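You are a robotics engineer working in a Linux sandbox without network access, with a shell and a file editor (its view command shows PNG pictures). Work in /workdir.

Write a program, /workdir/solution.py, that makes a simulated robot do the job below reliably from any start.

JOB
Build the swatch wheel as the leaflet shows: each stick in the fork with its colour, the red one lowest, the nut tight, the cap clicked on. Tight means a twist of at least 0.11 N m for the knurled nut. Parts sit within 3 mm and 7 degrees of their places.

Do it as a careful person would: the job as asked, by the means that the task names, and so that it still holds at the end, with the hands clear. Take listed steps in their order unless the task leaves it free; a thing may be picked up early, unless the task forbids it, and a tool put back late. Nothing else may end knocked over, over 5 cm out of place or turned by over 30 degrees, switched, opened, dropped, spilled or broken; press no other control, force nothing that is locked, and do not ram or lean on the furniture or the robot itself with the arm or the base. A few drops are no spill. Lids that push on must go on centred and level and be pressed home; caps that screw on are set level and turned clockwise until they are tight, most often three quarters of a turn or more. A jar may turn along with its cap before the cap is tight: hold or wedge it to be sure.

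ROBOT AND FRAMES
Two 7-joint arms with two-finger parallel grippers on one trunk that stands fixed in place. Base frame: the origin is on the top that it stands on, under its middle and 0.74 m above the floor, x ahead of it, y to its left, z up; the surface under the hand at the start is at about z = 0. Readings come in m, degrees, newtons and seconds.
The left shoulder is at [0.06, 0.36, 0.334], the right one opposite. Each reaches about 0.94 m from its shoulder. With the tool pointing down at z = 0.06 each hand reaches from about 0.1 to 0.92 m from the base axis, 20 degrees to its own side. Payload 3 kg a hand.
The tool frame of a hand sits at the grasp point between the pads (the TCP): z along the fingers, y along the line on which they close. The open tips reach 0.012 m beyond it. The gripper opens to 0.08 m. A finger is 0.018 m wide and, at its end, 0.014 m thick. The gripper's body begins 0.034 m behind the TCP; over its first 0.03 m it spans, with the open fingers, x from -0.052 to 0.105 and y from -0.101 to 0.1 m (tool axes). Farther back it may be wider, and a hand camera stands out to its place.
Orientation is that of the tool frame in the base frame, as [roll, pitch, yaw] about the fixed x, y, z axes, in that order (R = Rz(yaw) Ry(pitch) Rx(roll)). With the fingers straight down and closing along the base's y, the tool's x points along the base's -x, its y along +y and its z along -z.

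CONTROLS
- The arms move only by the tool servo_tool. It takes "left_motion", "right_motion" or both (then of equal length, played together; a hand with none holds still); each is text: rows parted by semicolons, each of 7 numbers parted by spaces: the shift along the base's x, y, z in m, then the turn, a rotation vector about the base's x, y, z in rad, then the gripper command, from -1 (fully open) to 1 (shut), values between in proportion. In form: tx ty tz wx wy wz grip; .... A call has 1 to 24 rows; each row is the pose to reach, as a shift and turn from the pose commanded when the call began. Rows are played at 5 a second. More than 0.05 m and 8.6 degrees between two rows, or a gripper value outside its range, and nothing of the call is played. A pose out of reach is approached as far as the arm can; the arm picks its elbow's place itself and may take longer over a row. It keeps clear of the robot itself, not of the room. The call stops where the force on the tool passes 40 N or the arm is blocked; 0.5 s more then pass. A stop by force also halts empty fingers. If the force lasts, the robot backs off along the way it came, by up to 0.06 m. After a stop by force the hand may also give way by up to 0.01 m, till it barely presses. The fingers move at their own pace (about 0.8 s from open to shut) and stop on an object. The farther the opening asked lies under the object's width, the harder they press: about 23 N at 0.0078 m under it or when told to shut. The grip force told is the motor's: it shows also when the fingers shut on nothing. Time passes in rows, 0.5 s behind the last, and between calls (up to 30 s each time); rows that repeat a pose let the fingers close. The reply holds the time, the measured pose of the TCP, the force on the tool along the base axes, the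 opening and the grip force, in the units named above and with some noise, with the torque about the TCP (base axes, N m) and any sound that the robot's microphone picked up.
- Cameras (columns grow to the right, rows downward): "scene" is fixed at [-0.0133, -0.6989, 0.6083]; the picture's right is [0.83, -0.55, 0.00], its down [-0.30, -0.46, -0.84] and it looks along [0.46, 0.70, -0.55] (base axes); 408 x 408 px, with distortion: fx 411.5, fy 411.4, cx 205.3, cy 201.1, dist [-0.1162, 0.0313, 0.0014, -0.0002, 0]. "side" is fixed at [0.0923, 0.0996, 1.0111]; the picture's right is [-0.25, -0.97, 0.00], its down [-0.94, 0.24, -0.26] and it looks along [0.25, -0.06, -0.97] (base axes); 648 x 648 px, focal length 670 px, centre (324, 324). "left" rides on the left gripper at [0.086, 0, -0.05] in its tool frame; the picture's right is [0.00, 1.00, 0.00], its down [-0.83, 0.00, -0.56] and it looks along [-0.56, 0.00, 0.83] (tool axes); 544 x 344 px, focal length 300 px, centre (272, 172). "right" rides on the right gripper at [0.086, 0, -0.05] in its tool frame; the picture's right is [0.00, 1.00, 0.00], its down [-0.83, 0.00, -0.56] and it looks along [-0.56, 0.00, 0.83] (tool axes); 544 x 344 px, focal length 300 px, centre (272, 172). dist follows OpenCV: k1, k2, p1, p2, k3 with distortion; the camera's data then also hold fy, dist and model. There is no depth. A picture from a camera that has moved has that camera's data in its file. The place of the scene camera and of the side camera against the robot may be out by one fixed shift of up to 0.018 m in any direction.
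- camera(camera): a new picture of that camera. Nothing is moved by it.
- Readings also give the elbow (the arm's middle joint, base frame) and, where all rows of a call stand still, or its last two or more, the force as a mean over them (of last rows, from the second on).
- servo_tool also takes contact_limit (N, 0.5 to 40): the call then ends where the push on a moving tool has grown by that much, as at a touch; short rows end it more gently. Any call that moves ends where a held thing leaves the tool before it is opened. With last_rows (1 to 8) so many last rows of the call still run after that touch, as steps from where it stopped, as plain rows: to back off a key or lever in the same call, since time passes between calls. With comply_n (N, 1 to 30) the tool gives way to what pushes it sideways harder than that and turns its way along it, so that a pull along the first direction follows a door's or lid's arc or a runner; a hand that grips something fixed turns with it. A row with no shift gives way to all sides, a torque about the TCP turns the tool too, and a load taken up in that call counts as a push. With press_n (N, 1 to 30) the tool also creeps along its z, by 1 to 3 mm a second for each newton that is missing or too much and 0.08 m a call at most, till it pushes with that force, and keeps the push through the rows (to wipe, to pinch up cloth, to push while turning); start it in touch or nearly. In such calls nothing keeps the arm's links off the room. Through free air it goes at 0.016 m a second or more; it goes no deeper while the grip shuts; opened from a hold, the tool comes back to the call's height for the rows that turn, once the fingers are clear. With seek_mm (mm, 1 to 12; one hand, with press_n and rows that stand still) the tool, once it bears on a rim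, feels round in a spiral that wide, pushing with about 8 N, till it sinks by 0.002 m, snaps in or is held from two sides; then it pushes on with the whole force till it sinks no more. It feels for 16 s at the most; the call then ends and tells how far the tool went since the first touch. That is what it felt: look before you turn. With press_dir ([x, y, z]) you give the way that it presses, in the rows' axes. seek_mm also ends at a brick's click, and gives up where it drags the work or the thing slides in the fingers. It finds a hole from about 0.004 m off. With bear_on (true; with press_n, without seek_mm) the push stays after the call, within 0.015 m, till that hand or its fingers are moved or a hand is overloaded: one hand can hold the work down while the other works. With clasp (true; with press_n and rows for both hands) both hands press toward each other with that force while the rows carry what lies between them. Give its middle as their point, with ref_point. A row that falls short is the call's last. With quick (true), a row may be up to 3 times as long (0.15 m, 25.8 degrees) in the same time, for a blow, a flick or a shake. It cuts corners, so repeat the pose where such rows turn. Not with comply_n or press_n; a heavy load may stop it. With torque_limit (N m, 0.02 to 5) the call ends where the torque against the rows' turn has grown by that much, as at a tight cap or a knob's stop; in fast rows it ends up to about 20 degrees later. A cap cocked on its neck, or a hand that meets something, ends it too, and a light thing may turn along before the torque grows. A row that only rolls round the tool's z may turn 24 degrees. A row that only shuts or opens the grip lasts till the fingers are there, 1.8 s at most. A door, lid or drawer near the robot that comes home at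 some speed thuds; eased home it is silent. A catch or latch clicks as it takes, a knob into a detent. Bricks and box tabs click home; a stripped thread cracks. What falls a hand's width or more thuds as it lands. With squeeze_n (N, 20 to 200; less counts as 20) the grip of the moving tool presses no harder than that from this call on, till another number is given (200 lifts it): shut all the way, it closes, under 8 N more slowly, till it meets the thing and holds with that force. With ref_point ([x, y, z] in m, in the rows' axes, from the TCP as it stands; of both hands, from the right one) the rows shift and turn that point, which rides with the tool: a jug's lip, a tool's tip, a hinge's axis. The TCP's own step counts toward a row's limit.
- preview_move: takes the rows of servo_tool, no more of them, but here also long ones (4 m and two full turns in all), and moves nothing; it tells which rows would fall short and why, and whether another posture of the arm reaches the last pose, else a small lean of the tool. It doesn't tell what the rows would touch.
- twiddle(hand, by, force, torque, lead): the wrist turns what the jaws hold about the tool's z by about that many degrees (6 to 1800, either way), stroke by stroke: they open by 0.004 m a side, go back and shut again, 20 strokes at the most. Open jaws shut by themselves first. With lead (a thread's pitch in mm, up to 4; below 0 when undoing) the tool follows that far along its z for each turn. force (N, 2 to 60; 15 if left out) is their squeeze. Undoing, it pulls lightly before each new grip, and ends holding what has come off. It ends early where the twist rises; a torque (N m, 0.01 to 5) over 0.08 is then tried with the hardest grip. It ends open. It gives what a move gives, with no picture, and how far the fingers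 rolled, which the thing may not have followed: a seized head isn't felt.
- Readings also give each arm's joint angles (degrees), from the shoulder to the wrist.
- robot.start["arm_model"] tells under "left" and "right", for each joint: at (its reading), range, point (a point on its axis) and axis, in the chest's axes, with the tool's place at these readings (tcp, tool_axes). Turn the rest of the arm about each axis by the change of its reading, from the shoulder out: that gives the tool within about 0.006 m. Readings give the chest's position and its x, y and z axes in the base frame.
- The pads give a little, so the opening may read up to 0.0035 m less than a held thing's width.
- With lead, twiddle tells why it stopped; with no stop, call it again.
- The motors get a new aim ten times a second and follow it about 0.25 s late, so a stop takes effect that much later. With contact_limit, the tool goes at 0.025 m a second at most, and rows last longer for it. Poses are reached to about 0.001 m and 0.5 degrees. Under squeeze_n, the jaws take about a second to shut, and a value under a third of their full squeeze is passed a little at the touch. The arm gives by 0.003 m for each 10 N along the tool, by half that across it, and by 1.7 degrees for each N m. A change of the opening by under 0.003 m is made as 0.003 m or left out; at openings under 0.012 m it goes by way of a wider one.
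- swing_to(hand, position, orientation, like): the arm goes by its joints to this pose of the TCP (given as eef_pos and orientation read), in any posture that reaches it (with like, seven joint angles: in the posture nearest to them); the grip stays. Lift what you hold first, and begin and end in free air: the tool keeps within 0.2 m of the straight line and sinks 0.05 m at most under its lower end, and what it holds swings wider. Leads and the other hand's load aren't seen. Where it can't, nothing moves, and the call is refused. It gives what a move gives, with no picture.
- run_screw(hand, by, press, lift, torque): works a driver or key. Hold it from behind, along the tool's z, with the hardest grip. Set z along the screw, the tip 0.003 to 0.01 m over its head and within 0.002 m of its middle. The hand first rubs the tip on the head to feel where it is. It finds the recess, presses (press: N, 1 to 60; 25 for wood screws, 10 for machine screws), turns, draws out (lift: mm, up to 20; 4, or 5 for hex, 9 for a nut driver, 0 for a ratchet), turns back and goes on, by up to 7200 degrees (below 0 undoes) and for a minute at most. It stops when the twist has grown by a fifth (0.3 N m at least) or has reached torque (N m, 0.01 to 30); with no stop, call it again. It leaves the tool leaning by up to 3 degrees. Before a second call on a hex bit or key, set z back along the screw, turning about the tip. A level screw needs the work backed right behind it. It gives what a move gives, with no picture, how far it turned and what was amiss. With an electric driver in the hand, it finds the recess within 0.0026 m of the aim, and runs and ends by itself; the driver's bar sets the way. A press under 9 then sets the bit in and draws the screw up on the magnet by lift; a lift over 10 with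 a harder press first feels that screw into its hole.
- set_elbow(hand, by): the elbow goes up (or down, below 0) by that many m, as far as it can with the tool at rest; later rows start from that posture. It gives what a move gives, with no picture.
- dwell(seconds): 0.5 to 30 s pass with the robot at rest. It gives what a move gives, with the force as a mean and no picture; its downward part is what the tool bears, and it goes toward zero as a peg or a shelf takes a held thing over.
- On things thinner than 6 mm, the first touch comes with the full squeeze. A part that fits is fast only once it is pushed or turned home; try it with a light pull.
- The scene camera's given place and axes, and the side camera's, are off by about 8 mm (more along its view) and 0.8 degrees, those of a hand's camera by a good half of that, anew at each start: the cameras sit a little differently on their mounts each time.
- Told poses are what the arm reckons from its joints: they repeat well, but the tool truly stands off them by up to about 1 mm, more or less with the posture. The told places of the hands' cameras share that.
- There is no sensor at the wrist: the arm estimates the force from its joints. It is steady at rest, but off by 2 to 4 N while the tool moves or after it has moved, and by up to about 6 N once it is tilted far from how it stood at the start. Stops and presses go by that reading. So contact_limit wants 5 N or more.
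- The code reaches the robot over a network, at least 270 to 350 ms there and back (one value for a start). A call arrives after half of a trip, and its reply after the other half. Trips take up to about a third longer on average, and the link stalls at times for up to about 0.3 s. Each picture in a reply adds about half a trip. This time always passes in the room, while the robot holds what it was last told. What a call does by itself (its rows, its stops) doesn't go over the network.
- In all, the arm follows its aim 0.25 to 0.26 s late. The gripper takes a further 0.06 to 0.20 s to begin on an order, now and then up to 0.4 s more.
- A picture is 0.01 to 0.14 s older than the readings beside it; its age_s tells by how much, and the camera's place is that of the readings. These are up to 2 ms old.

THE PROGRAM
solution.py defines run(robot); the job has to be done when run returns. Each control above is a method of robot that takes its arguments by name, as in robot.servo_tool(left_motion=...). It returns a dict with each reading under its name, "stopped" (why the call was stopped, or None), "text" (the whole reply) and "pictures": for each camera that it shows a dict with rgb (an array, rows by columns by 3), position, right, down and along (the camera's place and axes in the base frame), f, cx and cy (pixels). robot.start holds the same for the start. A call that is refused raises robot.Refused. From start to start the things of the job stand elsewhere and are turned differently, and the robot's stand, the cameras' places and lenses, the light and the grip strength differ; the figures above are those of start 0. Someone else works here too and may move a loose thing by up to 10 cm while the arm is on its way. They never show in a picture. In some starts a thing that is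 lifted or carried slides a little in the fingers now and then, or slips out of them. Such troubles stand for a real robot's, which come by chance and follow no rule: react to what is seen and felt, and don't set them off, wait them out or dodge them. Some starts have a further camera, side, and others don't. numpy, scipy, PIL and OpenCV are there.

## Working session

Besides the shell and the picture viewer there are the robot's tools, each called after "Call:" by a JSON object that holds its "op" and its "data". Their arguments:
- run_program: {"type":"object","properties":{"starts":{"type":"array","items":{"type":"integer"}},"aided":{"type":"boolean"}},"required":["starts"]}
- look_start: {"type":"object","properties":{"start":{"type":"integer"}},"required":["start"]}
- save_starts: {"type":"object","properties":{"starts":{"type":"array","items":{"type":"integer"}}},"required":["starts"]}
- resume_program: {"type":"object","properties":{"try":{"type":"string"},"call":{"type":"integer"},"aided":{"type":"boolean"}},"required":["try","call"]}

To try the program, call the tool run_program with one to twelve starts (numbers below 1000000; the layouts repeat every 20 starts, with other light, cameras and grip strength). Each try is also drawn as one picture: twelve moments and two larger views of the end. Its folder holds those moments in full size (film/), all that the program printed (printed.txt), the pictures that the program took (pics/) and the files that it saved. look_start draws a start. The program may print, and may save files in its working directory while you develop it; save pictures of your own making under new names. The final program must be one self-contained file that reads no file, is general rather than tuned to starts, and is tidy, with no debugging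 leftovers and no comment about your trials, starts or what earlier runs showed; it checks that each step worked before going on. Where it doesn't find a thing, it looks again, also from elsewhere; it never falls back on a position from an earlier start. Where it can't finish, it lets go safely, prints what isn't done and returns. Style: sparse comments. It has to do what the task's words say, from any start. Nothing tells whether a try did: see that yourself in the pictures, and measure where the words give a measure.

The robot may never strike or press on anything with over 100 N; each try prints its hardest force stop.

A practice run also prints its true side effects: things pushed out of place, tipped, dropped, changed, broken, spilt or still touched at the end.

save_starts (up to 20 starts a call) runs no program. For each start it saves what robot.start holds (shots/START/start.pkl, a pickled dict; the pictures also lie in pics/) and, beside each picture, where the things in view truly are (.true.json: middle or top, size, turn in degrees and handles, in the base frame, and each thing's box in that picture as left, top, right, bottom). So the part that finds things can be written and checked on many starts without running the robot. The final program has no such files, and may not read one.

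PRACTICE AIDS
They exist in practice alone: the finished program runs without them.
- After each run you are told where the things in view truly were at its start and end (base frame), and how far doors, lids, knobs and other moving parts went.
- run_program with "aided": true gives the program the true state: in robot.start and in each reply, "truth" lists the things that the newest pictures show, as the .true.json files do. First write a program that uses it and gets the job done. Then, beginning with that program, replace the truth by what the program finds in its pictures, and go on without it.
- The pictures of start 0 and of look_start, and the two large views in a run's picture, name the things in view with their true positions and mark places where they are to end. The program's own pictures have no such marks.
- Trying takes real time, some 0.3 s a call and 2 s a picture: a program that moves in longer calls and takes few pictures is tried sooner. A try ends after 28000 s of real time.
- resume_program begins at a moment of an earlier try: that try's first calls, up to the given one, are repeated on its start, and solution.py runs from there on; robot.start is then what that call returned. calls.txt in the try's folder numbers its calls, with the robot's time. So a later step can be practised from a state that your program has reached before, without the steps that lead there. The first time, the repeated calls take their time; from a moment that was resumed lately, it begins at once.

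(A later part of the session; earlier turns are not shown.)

```bash
cd /workdir; cat src/6_look.py
```

```text
VANTAGES = [(0.33, 0.33, 30), (0.30, 0.05, 30), (0.22, 0.22, 40), (0.42, 0.36, 22), (0.25, 0.42, 36), (0.42, 0.1, 22)]
CALIBRATION_VIEWS = [(0, 29, 0.36, 0), (0, 29, 0.2, 0.04), (-20, 0, 0.18, 0), (-90, 10, 0.19, 0), (-170, 0, 0.18, 0),
                     (-190, 20, 0.22, -0.04), (-190, 20, 0.38, 0.08)]
SURE = 0.52  # the share of its outline by which a stray thing counts as found


class Lookout:
    """Finds things with the hands' cameras and notes their places in the room."""

    def __init__(self, room):
        self.room, self.arms = room, room.arms
        self.doubted = set()  # what has to be looked at again before its pose is used

    def view_from(self, arm, eye, yaw, lean):
        """A list with the view from there, or an empty one if the arm cannot get there."""
        T = turn('z', yaw) @ pointing_down(lean)
        try:
            self.room.go(arm, shift(*(eye - apply(T, arm.mount[:3, 3]))) @ T)
        except Trouble:
            dbg('view left out')
            return []
        arm.move(opening=None if arm.holds else 0.08)
        return [arm.look()]

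    def overviews(self, vantages=VANTAGES):
        for (x, y, lean), arm in itertools.product(vantages, self.arms):
            yield from self.view_from(arm, np.array([x, y * arm.outward, 0.5]), 0, lean)

    def views_of(self, point, height, count, best_lean=28):
        """Views of a point from several sides, from about this height."""
        options, sides = [], []
        for arm, yaw, lean in itertools.product(self.arms, range(0, 360, 45), (28, 10, 45)):
            T = turn('z', yaw) @ pointing_down(lean)
            axis = (T @ arm.mount)[:3, 2]
            eye = point + axis * (height - point[2]) / axis[2]
            found = self.room.reach(arm, [shift(*(eye - apply(T, arm.mount[:3, 3]))) @ T], 0.08)
            if found and found[1] < 3 and not self.hidden(point, eye):
                cost = found[1] + abs(lean - best_lean) / 30 + 0.3 * (arm is not self.room.last)
                options.append((cost, arm, eye, yaw, lean))
        for cost, arm, eye, yaw, lean in sorted(options, key=lambda o: o[0]):
            if len(sides) < count and (cost < 2 or not sides) and all(abs(wrap(yaw - side)) > 60 for side in sides):
                for view in self.view_from(arm, eye, yaw, lean):
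                    sides.append(yaw)
                    yield view

    def hidden(self, point, eye):
        return self.room.leaflet is not None and self.room.leaflet_gap(np.linspace(point, eye, 60)).min() < 0.008

    def survey(self):
        room = self.room
        for arm in self.arms:
            if arm.aim[2, 3] < 0.39:
                arm.move(shift(-0.03, 0, 0.39 - arm.aim[2, 3]) @ arm.aim)
        views, more = [], self.overviews()
        for view in more:
            if not any(v.arm is view.arm for v in views):
                cast = np.median(view.rgb.reshape(-1, 3), 0) / TABLE_TINT
                view.arm.gains = (cast.mean() / cast).astype(np.float32)
            views.append(view)
            bases = [b for b in map(find_base, views[::-1]) if b is not None] if len(views) >= 4 else []
            if bases:
                break
        else:
            raise Trouble('the base is nowhere to be seen')
        room.base = placed((*bases[0][:2, 3], 0), yaw_of(bases[0]))
        room.leaflet = find_leaflet(views, room.base)
        near = [view for arm in self.arms[::-1] for view in self.calibrate(arm, views)]
        room.leaflet = find_leaflet(views, room.base)
        dbg('leaflet', room.leaflet[:3, 3], yaw_of(room.leaflet))
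        self.take_stock(views, near, more)

    def take_stock(self, views, near, more):
        """Finds the sticks and the parts in the overviews, with more of them while any is missing."""
        def add(new):
            sightings.extend((length(v.eye - T[:3, 3]), T, colour) for v in new for T, colour in find_sticks(v))
            return self.name_sticks(sightings)

        sightings = []
        far = add(views)
        self.name_parts(views + near)
        while len(self.room.loose) < len(PARTS):
            view = next(more, None)
            if view is None:
                break
            views.append(view)
            far = add([view])
            self.name_parts(views + near)
        for _ in range(3):
            if len(far):
                far = add(self.views_of(far[length(far - far[0]) < 0.21].mean(0), 0.28, 1))
        dbg('found', len(far), *['%s %s' % (c, (T[:3, 3] * 1e3).round()) for c, T in self.room.loose.items()])

    def calibrate(self, arm, far_views):
        """Works out where the camera truly sits on the hand, from views of the base. Gives the new ones."""
        told = arm.mount

        def misses(x):
            rows = [x[:3] / 0.01, x[3:6] / 0.015, x[8:9] / 0.0002]
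            for tool, base in seen:
                error = inv(placed(x[6:9], x[9])) @ tool @ nudged(told, x) @ base
                far = length(base[:3, 3]) ** 2
                rows += [error[:3, 3] / (0.0003 + far * np.array([0.003, 0.003, 0.008])),
                         rotvec(error) / (0.015, 0.015, 0.003)]
            return np.concatenate(rows)

        def close_views():
            for yaw, lean, height, aside in CALIBRATION_VIEWS:
                behind = height * np.tan(np.radians(29 - lean))
                eye = apply(placed(self.room.base[:3, 3], yaw * arm.outward), (-behind, aside * arm.outward, height))
                for view in self.view_from(arm, eye, yaw * arm.outward, lean):
                    taken.append(view)
                    yield view

        for _ in range(3):
            seen, taken, arm.mount = [], [], told
            for view in itertools.chain([v for v in far_views if v.arm is arm], close_views()):
                base = find_base(view)
                if base is None and seen:
                    base, share = find_base_near(view, self.room.base, loose=True)
                    base = base if share > 0.7 else None
                if base is not None:
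                    seen.append((view.tool, inv(view.camera) @ base))
                    fit = least_squares(misses, np.r_[np.zeros(6), self.room.base[:3, 3], yaw_of(self.room.base)],
                                        loss='soft_l1', x_scale=[0.001] * 9 + [0.1])
                    arm.mount, self.room.base = nudged(told, fit.x), placed((*fit.x[6:8], 0), fit.x[9])
            if len(seen) >= 5:
                dbg('calibration', arm.side, fit.x[:9] * 1e3, '\n', fit.fun[7:].reshape(-1, 6))
                if abs(fit.fun[7:]).max() < 8:
                    arm.finger_margin = 6
                    return taken
            far_views = []
            self.seek_base()
        raise Trouble('the %s camera could not be calibrated' % arm.side)

    def seek_base(self):
        room = self.room
        for view in self.overviews(VANTAGES[1:] + VANTAGES[:1]):
            base = find_base(view)
            if base is None and room.stack:
                base, share = find_base_near(view, room.base, room.seats, reach=0.105)
                base = base if share > 0.7 else None
            if base is not None:
                room.base = placed((*base[:2, 3], 0), yaw_of(base))
                self.doubted.discard('base')
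                return
        raise Trouble('the base is nowhere to be seen')

    def name_sticks(self, sightings):
        """Gives each stick in the racks the colour that fits it best. Tells which were seen from afar only."""
        room, groups = self.room, []
        for distance, stick, colour in sorted(sightings, key=lambda s: s[0]):
            middle = apply(stick, STICK_MIDDLE)
            same = [group for group in groups if length(apply(group[1], STICK_MIDDLE) - middle) < 0.014]
            if same:
                np.minimum(same[0][2], colour_gaps(colour), out=same[0][2])
            elif not self.behind_leaflet(stick[:3, 3]):
                groups.append((distance, stick, np.minimum(colour_gaps(colour), 0.6)))
        groups = [group for group in groups
                  if any(0.02 < apart(group[1], T) < 0.07 and group[1][:3, 0] @ T[:3, 0] > 0.99 for _, T, _ in groups)]
        room.racks = [stick for _, stick, _ in groups]
        room.loose = {name: T for name, T in room.loose.items() if name in PROFILES}
        gaps = np.reshape([group[2] for group in groups], (-1, len(ORDER)))
        room.loose.update({ORDER[j]: room.racks[i] for i, j in zip(*linear_sum_assignment(gaps)) if gaps[i, j] < 0.45})
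        return np.array([apply(stick, STICK_MIDDLE) for distance, stick, _ in groups if distance > 0.36])

    def behind_leaflet(self, point):
        if self.room.leaflet is None:
            return False
        x, y, _ = apply(inv(self.room.leaflet), point)
        return x > -0.005 and abs(y) < LEAFLET_W / 2 + 0.005

    def on_bare_top(self, view, point):
        room, line = self.room, np.linspace(point, view.eye, 120)
        low = line - (0, 0, 0.006)
        gap = np.min([room.wheel_gap(line), room.sticks_gap(low, room.loose_sticks()) - 0.002, room.racks_gap(low)])
        return (gap > 0.003 and not self.hidden(point, view.eye) and length(point[:2]) > 0.05 and
                -0.05 < point[0] < 0.72 and all(length(point[:2] - a.shoulder[:2]) > 0.095 for a in self.arms))

    def name_parts(self, views, kinds=tuple(PROFILES)):
        found = [f for view in views for f in find_parts(view, partial(self.on_bare_top, view))]
        others = [middle_of(kind, T) for kind, T in self.room.loose.items() if kind in PROFILES and kind not in kinds]
        for kind in kinds:
            same = [(share, T) for share, T, k in found
                    if k == kind and share > 0.45 and all(length(middle_of(kind, T) - P) > 0.014 for P in others)]
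            votes = [sum(s ** 2 for s, U in same if length(middle_of(kind, T) - middle_of(kind, U)) < 0.01) + share
                     for share, T in same]
            if same:
                self.note(kind, same[int(np.argmax(votes))][1])

    def note(self, name, T, astray=False):
        self.room.loose[name] = T
        self.room.astray.discard(name)
        self.doubted.discard(name)
        if astray:
            self.room.astray.add(name)
        elif name == 'cap' or (name in PROFILES and not is_upright(T)):
            self.doubted.add(name)

    def places(self):
        """Points wherever a thing may have come to lie."""
        low = np.mgrid[-0.04:0.75:0.003, -0.64:0.64:0.003, 0.001:0.025:0.003].reshape(3, -1).T
        high = np.mgrid[-0.17:0.17:0.003, -0.17:0.17:0.003, 0.025:0.085:0.003].reshape(3, -1).T
        return np.vstack([low, high + self.room.base[:3, 3]])

    def likeliest(self, name, views, places):
        scene, leaflet = self.room.scene(name), self.room.leaflet_face()
        clues = [Clues(view, name, scene, leaflet) for view in views]
        return improve(clues, name, guesses(clues, name, places))

    def has_colour(self, colour, views, stick):
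        k, tints = ORDER.index(colour), [tip_colour(view, stick) for view in views]
        gaps = [colour_gaps(tint) for tint in tints if tint is not None]
        dbg('colour', np.array([(g[k], g[self.room.stack:].min()) for g in gaps]).ravel())
        return not gaps or any(g[k] < min(0.45, g[self.room.stack:].min() + 0.05) for g in gaps)

    def spot(self, name, views):
        """Looks for a thing in any pose and on any ground, and then at it from near by. Yields (share met, pose)."""
        room, places = self.room, self.places()
        for view in [v for v in views if length(v.project(room.base[:3, 3]) - v.centre) < 80 and v.eye[2] < 0.3][:1]:
            self.sight_base(view)
        for _ in range(3):
            guess, score = self.likeliest(name, views, places)
            middle = middle_of(name, guess)
            dbg('guess', name, middle * 1e3, score)
            if score < 25:
                return
            near = list(self.views_of(middle, 0.16, 3, 10)) + [v for v in views if length(v.eye - middle) < 0.35]
            if len(near) > 1:
                guess, score = self.likeliest(name, near, places[length(places - middle) < 0.07])
                T, share = settle(near, name, guess)
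                dbg('spot', name, (inv(room.base) @ T)[:3, 3] * 1e3, T[:3, 0], T[:3, 2], score, share)
                if score > 50 and (name in PROFILES or self.has_colour(name, near, T)):
                    yield share, T
            for point in apply(guess, points_of(name)):
                places = places[length(places - point) > 0.012]

    def search(self, name, point=None):
        """Looks for a thing round a point, then all over. A poor match counts only where there is no other."""
        room, best = self.room, (0.34, None)
        room.loose.pop(name, None)
        rounds = [self.overviews(VANTAGES[i:i + 2]) for i in range(0, len(VANTAGES), 2)]
        for views in filter(None, map(list, ([] if point is None else [self.views_of(point, 0.25, 4, 10)]) + rounds)):
            if name in PROFILES:
                self.name_parts(views, [name])
            if name not in room.loose or room.is_by_wheel(name, room.loose[name]):
                for found in self.spot(name, views):
                    best = max(best, found, key=lambda b: b[0])
                    if best[0] > SURE:
                        break
            if best[0] > SURE or name in room.loose:
                break
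        if best[0] > SURE or (best[1] is not None and name not in room.loose):
            plain = plainly_resting(name, best[1])
            self.note(name, best[1] if plain is None else plain, plain is None or room.is_by_wheel(name, best[1]))
        if name not in room.loose:
            raise Trouble('the %s is nowhere to be seen' % title(name))

    def examine(self, kind):
        """Settles how a part rests, from close views of several sides."""
        views = list(self.views_of(middle_of(kind, self.room.loose[kind]), 0.14, 3))
        self.name_parts(views, [kind])
        point, level = middle_of(kind, self.room.loose[kind]), footing(kind, self.room.loose[kind])[2, 3]
        stances = stances_of(kind, point, level * (level > 0.003))
        guesses = [T for view in views for _, T in locate_part(view, kind, stances)]
        fits = [[locate_part(view, kind, [T])[0] for view in views] for T in guesses]
        best = max(fits, key=lambda each: sum(q + upright_bonus(kind, T) for q, T in each), default=[(0, None)])
        quality, T = max(best, key=lambda f: f[0])
        dbg('examine', kind, T is None or (T[:3, 3] * 1e3, T[:3, 2]), np.array([np.mean([q for q, _ in f]) for f in fits]))
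        if quality < 0.35:
            raise Trouble('the %s is not where it was' % kind)
        self.room.loose[kind] = T
        self.doubted.discard(kind)

    def sight_base(self, view, sticks=()):
        """The base as this picture shows it, behind the placed sticks and these."""
        room = self.room
        sticks = room.seats + [inv(room.base) @ T for T in sticks]
        spread, yaw = (0.003, 0.003, 0.001, 0.03, 0.03, 0.12), yaw_of(room.base)
        base, share = fit_outline([view], partial(base_outline, sticks=sticks), room.base, spread, (5, 3, 2, 1.5))
        if share < 0.75:
            moved, moved_share = find_base_near(view, room.base, sticks)
            dbg('base moved?', share, moved_share)
            if moved_share > share + 0.12:
                base, share, yaw = moved, moved_share, yaw_of(moved)
        dbg('base', base[:3, 3] * 1e3, np.degrees(rotvec(inv(room.base) @ base)), share)
        if share < 0.5:
            self.doubted.add('base')
            raise Trouble('the base is not where it was')
        room.base = placed((*base[:2, 3], 0), yaw)
        return base

    def sight(self, view, name, reach):
        """Checks that a loose thing is within reach of where it was, and refines its pose."""
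        guess = self.room.loose[name]
        if name in COLOURS:
            T, share = fit_outline([view], stick_outline, guess, (0.003, 0.003, 0.0005, 0.2, 0.2, 2), (8, 5, 3, 2, 1.5))
            dbg('stick', name, (inv(guess) @ T)[:3, 3] * 1e3, share, tip_colour(view, T))
        else:
            share, T = locate_part(view, name, [guess], reach)[0]
            dbg('part', name, T[:3, 3] * 1e3, (T - guess)[:3, 3] * 1e3, share)
        if share < (0.45 if name in COLOURS else 0.35):
            raise Trouble('the %s is not where it was' % title(name))
        self.room.loose[name] = T

    def check_colour(self, view, colour):
        room, tint = self.room, tip_colour(view, self.room.loose[colour])
        if tint is not None and room.loose[colour][2, 3] > RACK_LEVEL / 2:
            gaps = dict(zip(ORDER[room.stack:], colour_gaps(tint)[room.stack:]))
            seen = min(gaps, key=gaps.get)
            if gaps[colour] > gaps[seen] + 0.1:
                room.loose[seen] = room.loose.pop(colour)
                raise Trouble('the stick that was taken for %s is %s' % (colour, seen))

    def height_on_pin(self, kind, view):
        height, share = part_on_pin(view, kind, self.sight_base(view))
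        dbg('on pin', kind, height * 1e3, share)
        return height if share > 0.45 and height > HOME_LEVEL[kind] - 0.003 else None

    def ring_is_down(self, view, doubt):
        """Whether the held stick's ring has come down with the hand, rather than being held up by the pin."""
        stick, pivot = view.tool @ view.arm.held, inv(view.arm.held)[0, 3]
        changes = grid(np.r_[-2:4, 10:30], np.arange(-3, 4) * 0.001)
        poses = [stick @ shift(pivot) @ turn('y', angle) @ shift(slide - pivot) for angle, slide in changes]
        outline = ring_outline(view.eye_in(stick))
        scores = outline_scores(view, outline[length(outline[:, :2]) > 0.004], poses)
        dbg('tipped', changes[scores.argmax()] * (1, 1e3), scores[changes[:, 0] < 4].max(), scores[changes[:, 0] > 4].max())
        return scores[changes[:, 0] < 4].max() > scores.max() - doubt

    def sight_held(self, view):
        """Updates the pose of what the hand holds, as it may have slid or tipped. Gives the share met."""
        arm = view.arm
        name, guess = arm.holds, view.tool @ arm.held
        if name in COLOURS:
            outline_from, pads = ring_outline, apply(arm.held, (inv(arm.held)[0, 3], 0, 0))
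            firm, free = (0.0003, 0.001, 0.0002, 0.5, 0.3, 1), (0.003, 0.001, 0.002, 1, 3, 1)
            slides = grid(np.arange(-20, 21) * 0.001, (-0.002, 0, 0.002), np.arange(-24, 25, 1.5))
        else:
            outline_from, pads = partial(part_outline, name), middle_of(name, arm.held)
            firm, free = (0.0003, 0.0005, 0.0002, 0.1, 0.2, 0.01), (0.002, 0.0005, 0.002, 0.3, 5, 0.01)
            slides = grid(np.arange(-14, 15) * 0.0006, np.arange(-3, 8) * 0.001, np.arange(-24, 25, 6))
        outline = outline_from(view.eye_in(guess))
        outline = outline[view.colours(apply(guess, outline[:, :3]))[1]]
        poses = [view.tool @ shift(*(pads + (x, 0, z))) @ turn('y', a) @ shift(*-pads) @ arm.held for x, z, a in slides]
        scores = outline_scores(view, outline, poses) - 0.05 * length(slides / (0.02, 0.008, 24))
        kept, kept_share = fit_outline([view], outline_from, guess, firm)
        moved, moved_share = fit_outline([view], outline_from, poses[scores.argmax()], free)
        before, after = (view.project(apply(T, outline[:, :3])) for T in (guess, moved))
        pixels = abs(after - before)[:, 1].mean()
        slid = moved_share > max(0.55, kept_share + (-0.05 if pixels > 2.5 else 0.18))
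        dbg('held', name, *[v for U, s in ((kept, kept_share), (moved, moved_share)) for v in ((inv(guess) @ U)[:3, 3] * 1e3, np.degrees(rotvec(inv(guess) @ U)), s)], pixels, 'SLID' * int(slid))
        T, share = (moved, moved_share) if slid else (kept, kept_share)
        if share > 0.35:
            arm.held = inv(view.tool) @ T
        return share
```

```bash
cd /workdir; cat src/7_plan.py; cat dev/build.sh
```

```text
Grasp = namedtuple('Grasp', 'cost pose lean width opening shallow')  # pose: of the tool, in the thing's footing
Plan = namedtuple('Plan', 'cost arm grasp pick goal place way', defaults=[None])  # pick, place: postures


def footing(name, T):
    """The frame in which grasps are given: a stick's own without its roll, or a level one under a part."""
    if name in COLOURS:
        return unrolled(T)
    x, y, z = middle_of(name, T)
    if is_upright(T):
        return shift(x, y, T[2, 3])
    return placed((x, y, z - RADIUS[name]), np.degrees(np.arctan2(T[1, 2], T[0, 2])))


def stick_grasp(at, lean, reverse=False, shallow=False):
    """A shallow grasp is for a stick that lies on something: the fingertips rest on that too."""
    pose = shift(at) @ turn('z', 180 * reverse) @ pointing_down(lean) @ shift(z=-0.008)
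    if shallow:
        pose = shift(z=-lowest(pose, fingertips(0))) @ pose
    cost = 0.08 * abs(lean) * (1 + 3 * shallow) + 0.5 * (at != 0.04) + 0.5 * reverse + 1.5 * shallow
    return Grasp(cost, pose, lean, STICK_W if 0 < at < 0.085 else 2 * RING_R, 0.019, shallow)


def part_grasp(width, yaw, lean=0):
    pose = turn('z', yaw) @ pointing_down(lean)
    pose = shift(z=0.002 - lowest(pose, fingertips(0))) @ pose
    return Grasp(0.04 * abs(lean), pose, lean, width, width + 0.014, False)


def side_grasp(kind, yaw, lean):
    """For a part that lies on its side. Taken askew, it turns as the fingers close."""
    c, s = abs(turn('z', yaw)[:2, 0])
    grasp = part_grasp(2 * RADIUS[kind] * c + HEIGHT[kind] * s, yaw, lean)
    return grasp._replace(cost=grasp.cost + 4 * c * s)


def drawn_back(grasp, back):
    """A leaning grasp with only the ends of the fingers on the part."""
    ahead = grasp.pose[:3, 2] * (1, 1, 0)
    return grasp._replace(cost=grasp.cost + 270 * back, pose=shift(*(-back * ahead / length(ahead))) @ grasp.pose)


def sweeping(grasp, side):
    """The grasp with the hand wide open and off to one side, so that one finger sweeps the part in."""
    way = grasp.pose[:3, 1] * side * (0.037 - grasp.width / 2)
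    return grasp._replace(cost=grasp.cost + 2, pose=shift(*way) @ grasp.pose, opening=0.08)


def part_grasps(kind, upright, step, leans):
    """Grasps from all round a part: plain ones, and those for tight places."""
    grasp_at = partial(part_grasp, 2 * RADIUS[kind]) if upright else partial(side_grasp, kind)
    plain = [grasp_at(yaw, lean) for yaw in range(0, 360, step) for lean in leans]
    slim = [g._replace(cost=g.cost + 1, pose=shift(z=0.003) @ g.pose, opening=g.width + 0.008)
            for g in plain if g.lean == 0]
    backs = (0.003, 0.006) if upright else (0.003, 0.006, 0.009)
    short = [drawn_back(g, back) for g in plain if not -20 < g.lean < 45 for back in backs]
    return plain + slim + short + [sweeping(g, side) for g in plain + short if g.lean == 50 for side in (-1, 1)]


def resting_on(frame, spot, yaw, lean):
    """The shut fingers, with their lowest edge on a spot."""
    pose = turn('z', yaw) @ pointing_down(lean)
    pose = shift(*(spot - apply(pose, (-0.009 * np.sign(lean), 0, FINGER_TIP)))) @ pose
    return Grasp(0.04 * abs(lean), inv(frame) @ pose, lean, 0.0, 0.0, False)


def grasps_from(name, thing, T, scene):
    """The grasps with the axes of T that fit among the points of the scene: (cost, pose, width, opening, shallow)."""
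    skew = np.degrees(np.arccos(min(1, abs(T[:3, 1] @ thing[:3, 2]))))
    if 45 < skew < 65:
        return
    own, around = apply(inv(T) @ thing, CLOUDS[name][:, :3]), apply(inv(T), scene)
    if name in COLOURS:
        spots = [(15 * abs(at - 0.055) + 1.5 * (at > 0.08), apply(inv(T) @ thing, (at, 0, 0)),
                  own[abs(CLOUDS[name][:, 0] - at) < 0.009]) for at in np.arange(0.014, 0.112, 0.005)]
    else:
        spots = [(100 * abs(x), np.array([x, 0, 0]), own) for x in (0, -0.004, 0.004, -0.007, 0.007)]
    for cost, spot, section in spots:
        low, high = section[:, 1].min(), section[:, 1].max()
        sides = [section[abs(section[:, 1] - y) < 0.0005] for y in (low, high)]
        width, spot = high - low, np.array([spot[0], (low + high) / 2, spot[2] - FINGER_TIP])
        near = around[hand_gaps(around - spot - (0, 0, 0.008), width + 0.01) < 0.004] - spot
        cost += 0.02 * skew + 0.5 if skew < 55 else 0.08 * (90 - skew)
        for depth, slack in itertools.product((-0.005, -0.002, 0, 0.001, 0.002, 0.0035, 0.005, 0.008), (0.01, 0.005)):
            tcp = spot + (0, 0, depth)
            bite = min(np.minimum(0.009 - abs(P[:, 0] - tcp[0]), FINGER_TIP + tcp[2] - P[:, 2]).max() for P in sides)
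            sunk = 0.0001 - lowest(T @ shift(*tcp), fingertips(width + slack))
            if bite > 0.0012 and sunk < 0.0006:
                gap, beside = (hand_gaps(near - (0, 0, depth - up), width + slack, width * (name in PROFILES)).min(initial=1)
                               for up in (0.0005, 0.003))
                if gap > -0.0002:
                    extra = 200 * (0.01 - slack) + 700 * max(0.0, 0.006 - bite) + 700 * max(0.0, 0.004 - beside)
                    yield cost + extra, shift(z=max(sunk, 0)) @ T @ shift(*tcp), width, width + slack, bite < 0.003


def stray_grasps(name, thing, scene):
    frame, middle = footing(name, thing), middle_of(name, thing)
    yaws, tilts = ((0, 180), range(-45, 46, 15)) if name in COLOURS else (range(0, 360, 10), (-20, 0, 20))
    grasps = []
    for yaw, tilt, lean in itertools.product(yaws, tilts, (0, 12, 25, 38, 50, -12, -24)):
        T = shift(*(middle - frame[:3, 3])) @ frame @ turn('z', yaw) @ turn('x', tilt) @ pointing_down(lean)
        slant = np.degrees(np.arccos(min(1, -T[2, 2])))
        grasps += [Grasp(cost + 0.03 * slant + 0.01 * abs(lean), inv(frame) @ pose, lean, *rest)
                   for cost, pose, *rest in grasps_from(name, thing, T, scene) if slant < 55]
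    return grasps


class WaysOut:
    """Slides after which a thing can be lifted straight up without taking anything along."""
    START = np.array([112, 112, 2])

    def __init__(self, name, thing, scene):
        own = apply(thing, CLOUDS[name][::9, :3])
        steps = (scene[scene[:, 2] > own[:, 2].min() - 0.002, None] - own).reshape(-1, 3) * 1000 + self.START
        counts = np.histogramdd(steps, [np.arange(n) - 0.5 for n in (226, 226, 116)])[0]
        self.overlap = gaussian_filter(counts, (1, 1, 0.6))  # of thing and scene, for each shift in mm
        bumps = np.maximum(np.diff(self.overlap, axis=2), 0)
        self.overhead = gaussian_filter(np.cumsum(bumps[..., ::-1], 2)[..., ::-1], (1.5, 1.5, 0))
        ways = [way for yaw, slope in grid(range(0, 360, 15), (0, 12, 30))
                for way in self.along((turn('z', yaw) @ turn('y', -slope))[:3, 0], (4, 8, 14, 22, 32, 45, 60, 80, 110))]
        self.ways = sorted(ways, key=lambda way: way[0])[:60]

    def along(self, direction, lengths):
        cells = tuple((np.arange(111)[:, None] * direction + self.START).round().astype(int).T)
        costs = np.cumsum(np.maximum(np.diff(self.overlap[cells], prepend=np.inf), 0)) + self.overhead[cells]
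        return [(0.1 * costs[mm] + 0.02 * mm, direction * mm / 1000) for mm in lengths]

    def for_hand(self, T):
        """(cost, slide), the best first."""
        ways = sorted(self.ways + self.along(-T[:3, 2], (0, 8, 14, 22, 32, 45, 60)), key=lambda way: way[0])
        return [(cost - ways[0][0], slide) for cost, slide in ways if cost < ways[0][0] + 2]


def threading_poses(base, k, held):
    """The tool's poses with stick k high over the pin, and as low as the fingers can go."""
    drop = max(0.0, -lowest(inv(held), fingertips(STICK_W))) + 0.0005
    return [base @ placed((0, 0, z), fork_yaw(k)) @ inv(held) for z in (0.115, seat(k)[2, 3] + drop)]


class Planner:
    """Chooses arms, grasps and free places."""

    def __init__(self, room):
        self.room, self.failures = room, Counter()

    def best(self, name, grasps, sequel):
        """The easiest plan; sequel(arm, grasp, held) gives the (cost, pose, posture) of its other end."""
        room, best = self.room, None
        thing = room.loose[name]
        options = [(grasp.cost + 0.1 * (arm is not room.last) + 1.5 * self.failures[name, arm.side, grasp.lean],
                    arm, grasp) for grasp in grasps for arm in room.arms]
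        for cost, arm, grasp in sorted(options, key=lambda o: o[0]):
            if best and best.cost < cost + 0.15:
                break
            T = footing(name, thing) @ grasp.pose
            poses, target = (way_in(T), ANY) if name in room.astray else ([above(T), T], name)
            pick = room.reach(arm, poses, grasp.opening, target)
            if pick and (not best or cost + pick[1] < best.cost):
                place = sequel(arm, grasp, inv(T) @ thing)
                if place and (not best or cost + max(pick[1], place[0]) < best.cost):
                    best = Plan(cost + max(pick[1], place[0]), arm, grasp, pick[0], *place[1:])
        return best

    def fitting(self, name):
        """A plan to take a thing to the pin when its turn comes, or None."""
        room, stack = self.room, self.room.stack
        room.stack = ORDER.index(name) if name in COLOURS else 0 if name == 'collar' else len(ORDER)
        try:
            return self.threading(name) if name in COLOURS else self.centring(name)
        finally:
            room.stack = stack

    def threading(self, name):
        def sequel(arm, grasp, held):
            poses = threading_poses(room.base, room.stack, held)
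            found = room.reach(arm, poses, 0.016, name)
            return found and (found[1], poses[0], found[0])

        room = self.room
        way_up = apply(room.loose[name], points_of(name)) + (0, 0, 0.01)
        if room.sticks_gap(way_up, room.placed_sticks()).min() < 0.003:
            return None
        grasps = [stick_grasp(at, lean, False, shallow) for at in (0.04, 0.03, 0.048)
                  for lean, shallow in ((0, False), (10, False), (20, False), (30, False), (36, False), (0, True))]
        return self.best(name, grasps, sequel)

    def centring(self, name):
        def sequel(arm, grasp, held):
            if (arm, grasp.lean) not in hubs:
                hubs[arm, grasp.lean] = self.over_hub(name, arm, grasp.lean)
            return hubs[arm, grasp.lean]

        hubs, leans = {}, (0, 15) if name in ('collar', 'washer') else [0]
        grasps = [part_grasp(2 * RADIUS[name], yaw, lean) for yaw in range(0, 360, 20) for lean in leans]
        return self.best(name, grasps, sequel) if is_upright(self.room.loose[name]) else None

    def over_hub(self, name, arm, lean):
        options = []
        for yaw in (0, -30, -60, -90, -120, -150, 30, 60):
            T = shift(*self.room.base[:2, 3], 0.11) @ part_grasp(0, yaw * arm.outward, lean).pose
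            rolls = np.linspace(0, STROKE, 4) if name == 'nut' else [0]
            found = self.room.reach(arm, [T] + [shift(z=-0.058) @ T @ turn('z', roll) for roll in rolls], 0.04, name)
            if found:
                options.append((found[1] + 0.002 * abs(yaw), T, found[0]))
        return min(options, key=lambda o: o[0], default=None)

    def standing(self, name, sequel=None):
        """A plan to tip a lying part up until it falls on its underside."""
        def upright(arm, grasp, held):
            return self.setting_down(name, arm, held, grasp._replace(lean=-24 if grasp.lean > 0 else 48))

        grasps = [part_grasp(2 * RADIUS[name], yaw, lean) for yaw, lean in ((0, 44), (180, -22))]
        return self.best(name, [g._replace(pose=shift(0.002) @ g.pose, cost=0) for g in grasps], sequel or upright)

    def moving(self, name):
        """A plan to put a thing where it is easier to take."""
        def sequel(arm, grasp, held):
            return self.setting_down(name, arm, held, grasp)

        leans = (0, 15, 30, 40, 50, -15, -24)
        if name in COLOURS:
            return self.best(name, [stick_grasp(*g) for g in itertools.product(
                (0.04, 0.03, 0.05, 0.06, 0.0, 0.075, 0.1), leans, (False, True), (False, True))], sequel)
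        upright = is_upright(self.room.loose[name])
        return (self.best(name, part_grasps(name, upright, 10, leans), sequel) or
                self.best(name, part_grasps(name, upright, 5, leans + (35, 45, -20, -30)), sequel))

    def around(self, name):
        scene = self.room.scene(name)[::3, :3]
        return scene[length(scene - middle_of(name, self.room.loose[name])) < 0.2]

    def freeing(self, name):
        """A plan to get a thing out from among others and lay it on the bare top."""
        def sequel(arm, grasp, held):
            T = thing @ inv(held)
            for cost, slide in ways.for_hand(T) if hand_passes(scene, way_in(T)[:2], grasp.opening) else []:
                way = [shift(*slide) @ T, shift(*slide[:2], rise) @ T]
                if (hand_passes(scene, [T] + way, grasp.width, grasp.width) and
                        self.room.reach(arm, way[::-1] + [T], grasp.width, ANY)):
                    place = self.setting_down(name, arm, held, grasp) or self.setting_down(name, arm, held, grasp, True)
                    return place and (place[0] + cost, *place[1:], way)
            return None

        thing, scene = self.room.loose[name], self.around(name)
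        rise, ways = PIN_TOP + 0.015 - lowest(thing, points_of(name)), WaysOut(name, thing, scene)
        return self.best(name, sorted(stray_grasps(name, thing, scene), key=lambda g: g.cost)[:400], sequel)

    def dragging(self, name):
        """A plan to pull a thing out of a tight place, under the fingertips."""
        def gaps(way):
            return np.array([self.free_gap(name, body + way * part).min() for part in np.linspace(0, 1, 7)])

        def sequel(arm, grasp, held):
            start = thing @ inv(held)
            for rank, way in enumerate(ways):
                poses = [shift(*(way * part)) @ start for part in np.linspace(0, 1, 4)]
                found = (hand_passes(scene, way_in(start) + poses[-1:] + way_in(poses[-1])[1::-1], 0.002) and
                         room.reach(arm, way_in(start)[:1] + poses, 0.0, ANY))
                if found:
                    return found[1] + 0.3 * rank, poses[-1], found[0]
            return None

        room, thing, scene = self.room, self.room.loose[name], self.around(name)
        body, middle = apply(thing, points_of(name)) * (1, 1, 0), middle_of(name, thing)
        ways = [way for far in (0.04, 0.085) for way in circle(far, 0, count=24)[:, :3]]
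        ways = [way for way in ways if np.diff(gaps(way)).min() > -0.003]
        ways = sorted(ways, key=lambda way: 0.1 * length(way) - gaps(way)[-1])[:8]
        inward = (room.base[:3, 3] - middle) * (1, 1, 0)
        if length(inward) < FORK_R:
            ways = [inward * (1 - 0.038 / length(inward))] * (not room.stack)
        own = apply(thing, CLOUDS[name][:, :3])
        if name in COLOURS:
            spots = apply(thing, grid((0.055, 0.03, 0.075, 0.005), [0], [0]))
        else:
            spots = middle + np.vstack([[(0, 0, 0)], circle(0.7 * RADIUS[name], 0, count=8)[:, :3]])
        spots = [(*spot[:2], own[length(own[:, :2] - spot[:2]) < 0.005, 2].max()) for spot in spots]
        grasps = [resting_on(footing(name, thing), *g) for g in itertools.product(spots, range(0, 360, 15), (0, 25, 50, 60))]
        return self.best(name, [g._replace(cost=g.cost + 0.01 * (i // 96)) for i, g in enumerate(grasps)], sequel)

    def free_gap(self, name, P):
        """The room round points on the top, within the working area."""
        room = self.room
        return np.min([room.things_gap(P, name), room.leaflet_gap(P) - 0.03, 0.35 - abs(P[:, 0] - 0.35),
                       length(P[:, :2] - room.base[:2, 3]) - TIP_END, 0.55 - abs(P[:, 1]),
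                       room.robot_gap(room.last, np.c_[P, np.zeros(len(P))]) - 0.04], 0)

    def setting_down(self, name, arm, held, grasp, anywhere=False):
        """Where this arm can lay down what it holds, so that it is easy to take again: (cost, pose, posture)."""
        room = self.room
        points = grid(np.arange(0.15, 0.6, 0.03), np.arange(-0.42, 0.43, 0.03), [0])
        gaps = self.free_gap(name, points)
        near = length(points[:, :2] - arm.shoulder[:2])
        start = room.loose[name] if name in room.loose else arm.pose
        merit = (3 * np.minimum(gaps, 0.07) - 0.3 * length(points[:, :2] - start[:2, 3]) -
                 abs(near - np.clip(near, 0.33, 0.55)) - (gaps < 0.03))
        body, on_edge = apply(held, points_of(name)), name != 'cap' and abs(held[1, 2]) > 0.7
        opening = grasp.width + 0.014
        for i, yaw in itertools.product(np.argsort(-merit)[:40], (0, 45, -45, 90, -90, 135, -135, 180)):
            T = turn('z', yaw) @ turn('x', 15 * on_edge) @ pointing_down(grasp.lean)
            middle = apply(T, body).mean(0)
            T = shift(*(points[i, :2] - middle[:2]), 0.0006 - lowest(T, np.vstack([body, fingertips(opening)]))) @ T
            if self.free_gap(name, apply(T, body) * (1, 1, 0)).min() > 0.018:
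                found = room.reach(arm, [above(T), T], opening, name)
                if found and (anywhere or (found[1] < 2 and self.is_handy(name, at_rest(name, T @ held)))):
                    return found[1], T, found[0]
        return None

    def is_handy(self, name, T):
        loose, self.room.loose = self.room.loose, {**self.room.loose, name: T}
        failures, astray, self.failures, self.room.astray = self.failures, self.room.astray, Counter(), set()
        try:
            if name in PROFILES and not is_upright(T):
                plan = self.standing(name, lambda arm, grasp, held: (0, None, None))
            else:
                plan = self.fitting(name)
            return plan is not None and plan.cost < plan.grasp.cost + 1.5
        finally:
            self.room.loose, self.failures, self.room.astray = loose, failures, astray


#!/bin/bash
# build.sh [final | RUN SNAPNAME]   (prints the try and call for resume_program)
cd /workdir
if [ "$1" = final ]; then cat src/[1-8]*.py | grep -vE '^\s*(dbg(_view)?|snap)\(' > solution.py
else cat src/[1-8]*.py $EXTRA > solution.py
  if [ -n "$1" ]; then D=$(ls -d /workdir/runs/$1* | head -1); echo "REPLAY = ('$D/log.pkl', '$2')" >> solution.py
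    python3 -c "
import pickle,re
L=pickle.load(open('$D/log.pkl','rb')); n=L['snaps']['$2'][0]
print('$D'.split('/')[-1],'call',n-sum(isinstance(c[2],str) for c in L['calls'][:n]),'of',len(L['calls']),'calls.txt lines',len(open('$D/calls.txt').readlines()))"
  else echo "REPLAY = None" >> solution.py; fi
  cat dev/tail.py >> solution.py
fi
python3 -m py_compile solution.py && wc -l solution.py
```

```bash
cd /workdir; cat runs/065_start312/printed.txt | head -40; grep -n -A9 "^calibration" runs/065_start312/dbg.txt | head -90; cat dev/soak.py
```

```text
Setback: the right camera could not be calibrated
Setback: the right camera could not be calibrated
D3 yellow [r335 k3.9 z22 t23] F moved OK
D10 cap [?] touch [?] touch [?] touch [?] touch [?] touch [?] touch FAIL
Not done: fit the cap, click the cap on.
calls 1880 views 426 cpu 358

import re
SOAK = dict(n=0, armed=False, rng=None, first=None, out=[])
FIRSTS = globals().get('FIRSTS', ['collar', 'red', 'yellow', 'teal', 'purple', 'white', 'brown', 'black', 'grey', 'washer', 'nut', 'cap'])
EXTRA_VIEWS = globals().get('EXTRA_VIEWS', False)
class Dropped(Trouble): pass
def told(name):
    for c in LOG['calls'][::-1][:40]:
        if c[0] == 'camera':
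            for t in c[2].get('truth') or []:
                if name in t['name'].split(): return t
def rng_of(job):
    if SOAK['rng'] is None:
        SOAK['rng'] = np.random.default_rng(int(job.robot.start['pictures']['left']['rgb'].astype(int).sum()) + globals().get('SEED', 0))
    return SOAK['rng']
_carry = Job.carry
def carry(self, arm, T, joints=None):
    if SOAK['armed'] and sys._getframe(1).f_code.co_name.startswith('thread'):
        rng, room, name = rng_of(self), self.room, arm.holds
        qs = np.linspace(arm.joints, joints, 40)
        near = [q for q in qs if length(middle_of(name, arm.forward(q)[0] @ arm.held)[:2] - room.base[:2, 3]) < 0.145]
        if globals().get('ANYWHERE'): near = list(qs[:34])
        for _ in range(20):
            q = near[rng.integers(len(near))]
            U = shift(*rng.uniform(-0.015, 0.015, 2), rng.uniform(0, 0.02)) @ arm.forward(q)[0] @ spin(rng.normal(0, 0.1, 3))
            found = arm.solve(U, q)
            if found and room.clearance(arm, arm.body(found[0], arm.opening, arm.load), room.other(arm).home_body) > 0: break
        else: U, found = arm.forward(q)[0], [q]
        room.go(arm, U, found[0]); arm.move(); self.check_held(arm)
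        way = (T - U)[:3, 3] * (1, 1, 0); way *= min(0.07, length(way)) / length(way)
        V = shift(*way) @ U; found = arm.solve(V, arm.joints)
        go = globals().get('ANYWHERE') and found and room.clearance(arm, arm.body(found[0], arm.opening), room.other(arm).home_body) > 0
        arm.move(V if go else None, opening=arm.width + 0.005, step=0.018); arm.move(opening=0.0)
        SOAK['n'] += 1; SOAK['armed'] = False
        snap(self, 'drop%d %s' % (SOAK['n'], name))
        raise Dropped(name)
    _carry(self, arm, T, joints)
Job.carry = carry
def extra_views(self, name):
    room = self.room; arm = room.last; keep = arm.pose.copy(), arm.joints.copy(), arm.holds
    arm.holds = None; arm.move(opening=0.02); v0 = len(LOG['views'])
    list(self.lookout.views_of(room.base[:3, 3] + (0, 0, 0.02), 0.25, 4, 10)); t = told(name)
    if t and length(np.array(t['centre'][:2]) - room.base[:2, 3]) < 0.17:
        list(self.lookout.views_of(np.array(t['centre']), 0.16, 3, 10))
    LOG.setdefault('drops', []).append(dict(n=SOAK['n'], name=name, views=(v0, len(LOG['views'])), truth=told(name), base=room.base.copy(), stack=room.stack, leaflet=room.leaflet, racks=room.racks, loose=dict(room.loose)))
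    room.go(arm, keep[0], keep[1]); arm.move(opening=0.0, rest=4); arm.holds = keep[2]
def where(self, name):
    t = told(name)
    if not t: return '?'
    x, y, z = apply(inv(self.room.base), t['centre'])
    return 'r%.0f k%.1f z%.0f t%.0f' % (np.hypot(x, y) * 1e3, -np.degrees(np.arctan2(y, x)) / FORK_STEP % 13, z * 1e3, t['tilt'])
def short(t):
    t = str(t)
    for k, v in (('not where', 'moved'), ('missed', 'miss'), ('slipped', 'slip'), ('left the tool', 'left'), ('nowhere', 'unseen'), ('cannot be reached', 'unreach'), ('force on the tool', 'touch'), ('not in its place', 'notin')):
        if k in t: return v + ('(base)' if 'base' in t else '')
    return t[:50]
_search = Lookout.search
def search(self, name, point=None):
    v0, room = len(LOG['views']), self.room
    try: _search(self, name, point)
    finally:
        t, T = told(name), room.loose.get(name)
        LOG.setdefault('searches', []).append(dict(n=SOAK['n'], name=name, views=(v0, len(LOG['views'])), truth=t, base=room.base.copy(), stack=room.stack, leaflet=room.leaflet, racks=room.racks, loose=dict(room.loose), on_pin=dict(room.on_pin)))
        err = '' if T is None or not t else '%.0f' % (1e3 * length((apply(T, (0.0555, 0, 0)) if name in COLOURS else middle_of(name, T)) - t['centre']))
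        text = '[%s%s]' % (where(self, name), '' if err in ('', '0', '1', '2') else ' err' + err)
        dbg('TRUTH', text)
        if not SOAK['out'] or ' z1 t0' not in text.replace('z2 ', 'z1 ') or 'err' in text: SOAK['out'].append(text)
Lookout.search = search
for _n in ('free', 'drag', 'turn_over'):
    def _wrap(self, *a, _f=getattr(Job, _n), _n=_n):
        SOAK['out'].append(_n[0].upper()); return _f(self, *a)
    setattr(Job, _n, _wrap)
_plain = Job.attempt
def attempt(self, step):
    if not step.title.startswith('fit'): return _plain(self, step)
    name, room = step.thing, self.room
    if SOAK['first'] is None:
        W = pickle.load(open('/workdir/dev/world.pkl', 'rb'))
        lay = min(range(20), key=lambda i: length(np.asarray(W[i]['base'])[:2, 3] - room.base[:2, 3]) + length(np.asarray(W[i]['leaf'])[:2, 3] - room.leaflet[:2, 3]))
        SOAK['first'] = FIRSTS[lay % len(FIRSTS)]
    quota = 0 if PARTS.index(name) < PARTS.index(SOAK['first']) else globals().get('QUOTA', {}).get(name, 1 if name in ORDER[:-1] and name != SOAK['first'] else 3)
    if SOAK['n'] >= globals().get('MOST', 7): quota = 0
    if globals().get('ANYWHERE'): quota = QUOTA.get(name, int(rng_of(self).random() < ANYWHERE))
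    pending, line, self.setbacks = SOAK.pop('resume', False), None, 0
    if not pending: snap(self, label(step)); self.last_grasp = None
    def flush(result):
        text = ' '.join(SOAK['out'])
        if line is not None: dbg('SOAK', line[0], text, result)
        if line is not None and (result != 'OK' or re.sub(r'\[[^]e]*\]|[FT ]', '', text)): _print(line[0], text, result)
        SOAK['out'].clear()
    while self.setbacks < globals().get('TRIES', 7):
        try:
            if pending: pending = False; quota = globals().get('AGAIN', 0) + 1; raise Dropped(name)
            SOAK['armed'] = quota > 0
            if not (self.setbacks and self.recover(name)): step.action()
            flush('OK'); SOAK['armed'] = False
            return True
        except Dropped:
            flush('OK'); quota -= 1; self.setbacks = 1
            if EXTRA_VIEWS:
                try: extra_views(self, name)
                except Trouble: pass
            line = ['D%d %s' % (SOAK['n'], name)]
            if EXTRA_VIEWS: line[0] += ' ' + where(self, name)
        except (Trouble, self.robot.Refused) as t:
            dbg('>> Setback', t); self.setbacks += 1
            if line is None: _print('Setback', short(t))
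            else: SOAK['out'].append(short(t))
    flush('FAIL')
    return False
Job.attempt = attempt
if REPLAY and REPLAY[1].startswith('drop'):
    _label = label
    def label(step):
        return REPLAY[1] if step.title.startswith('fit') and step.thing == REPLAY[1].split()[1] else _label(step)
    SOAK.update(resume=True, first='collar', n=int(REPLAY[1].split()[0][4:]))
```

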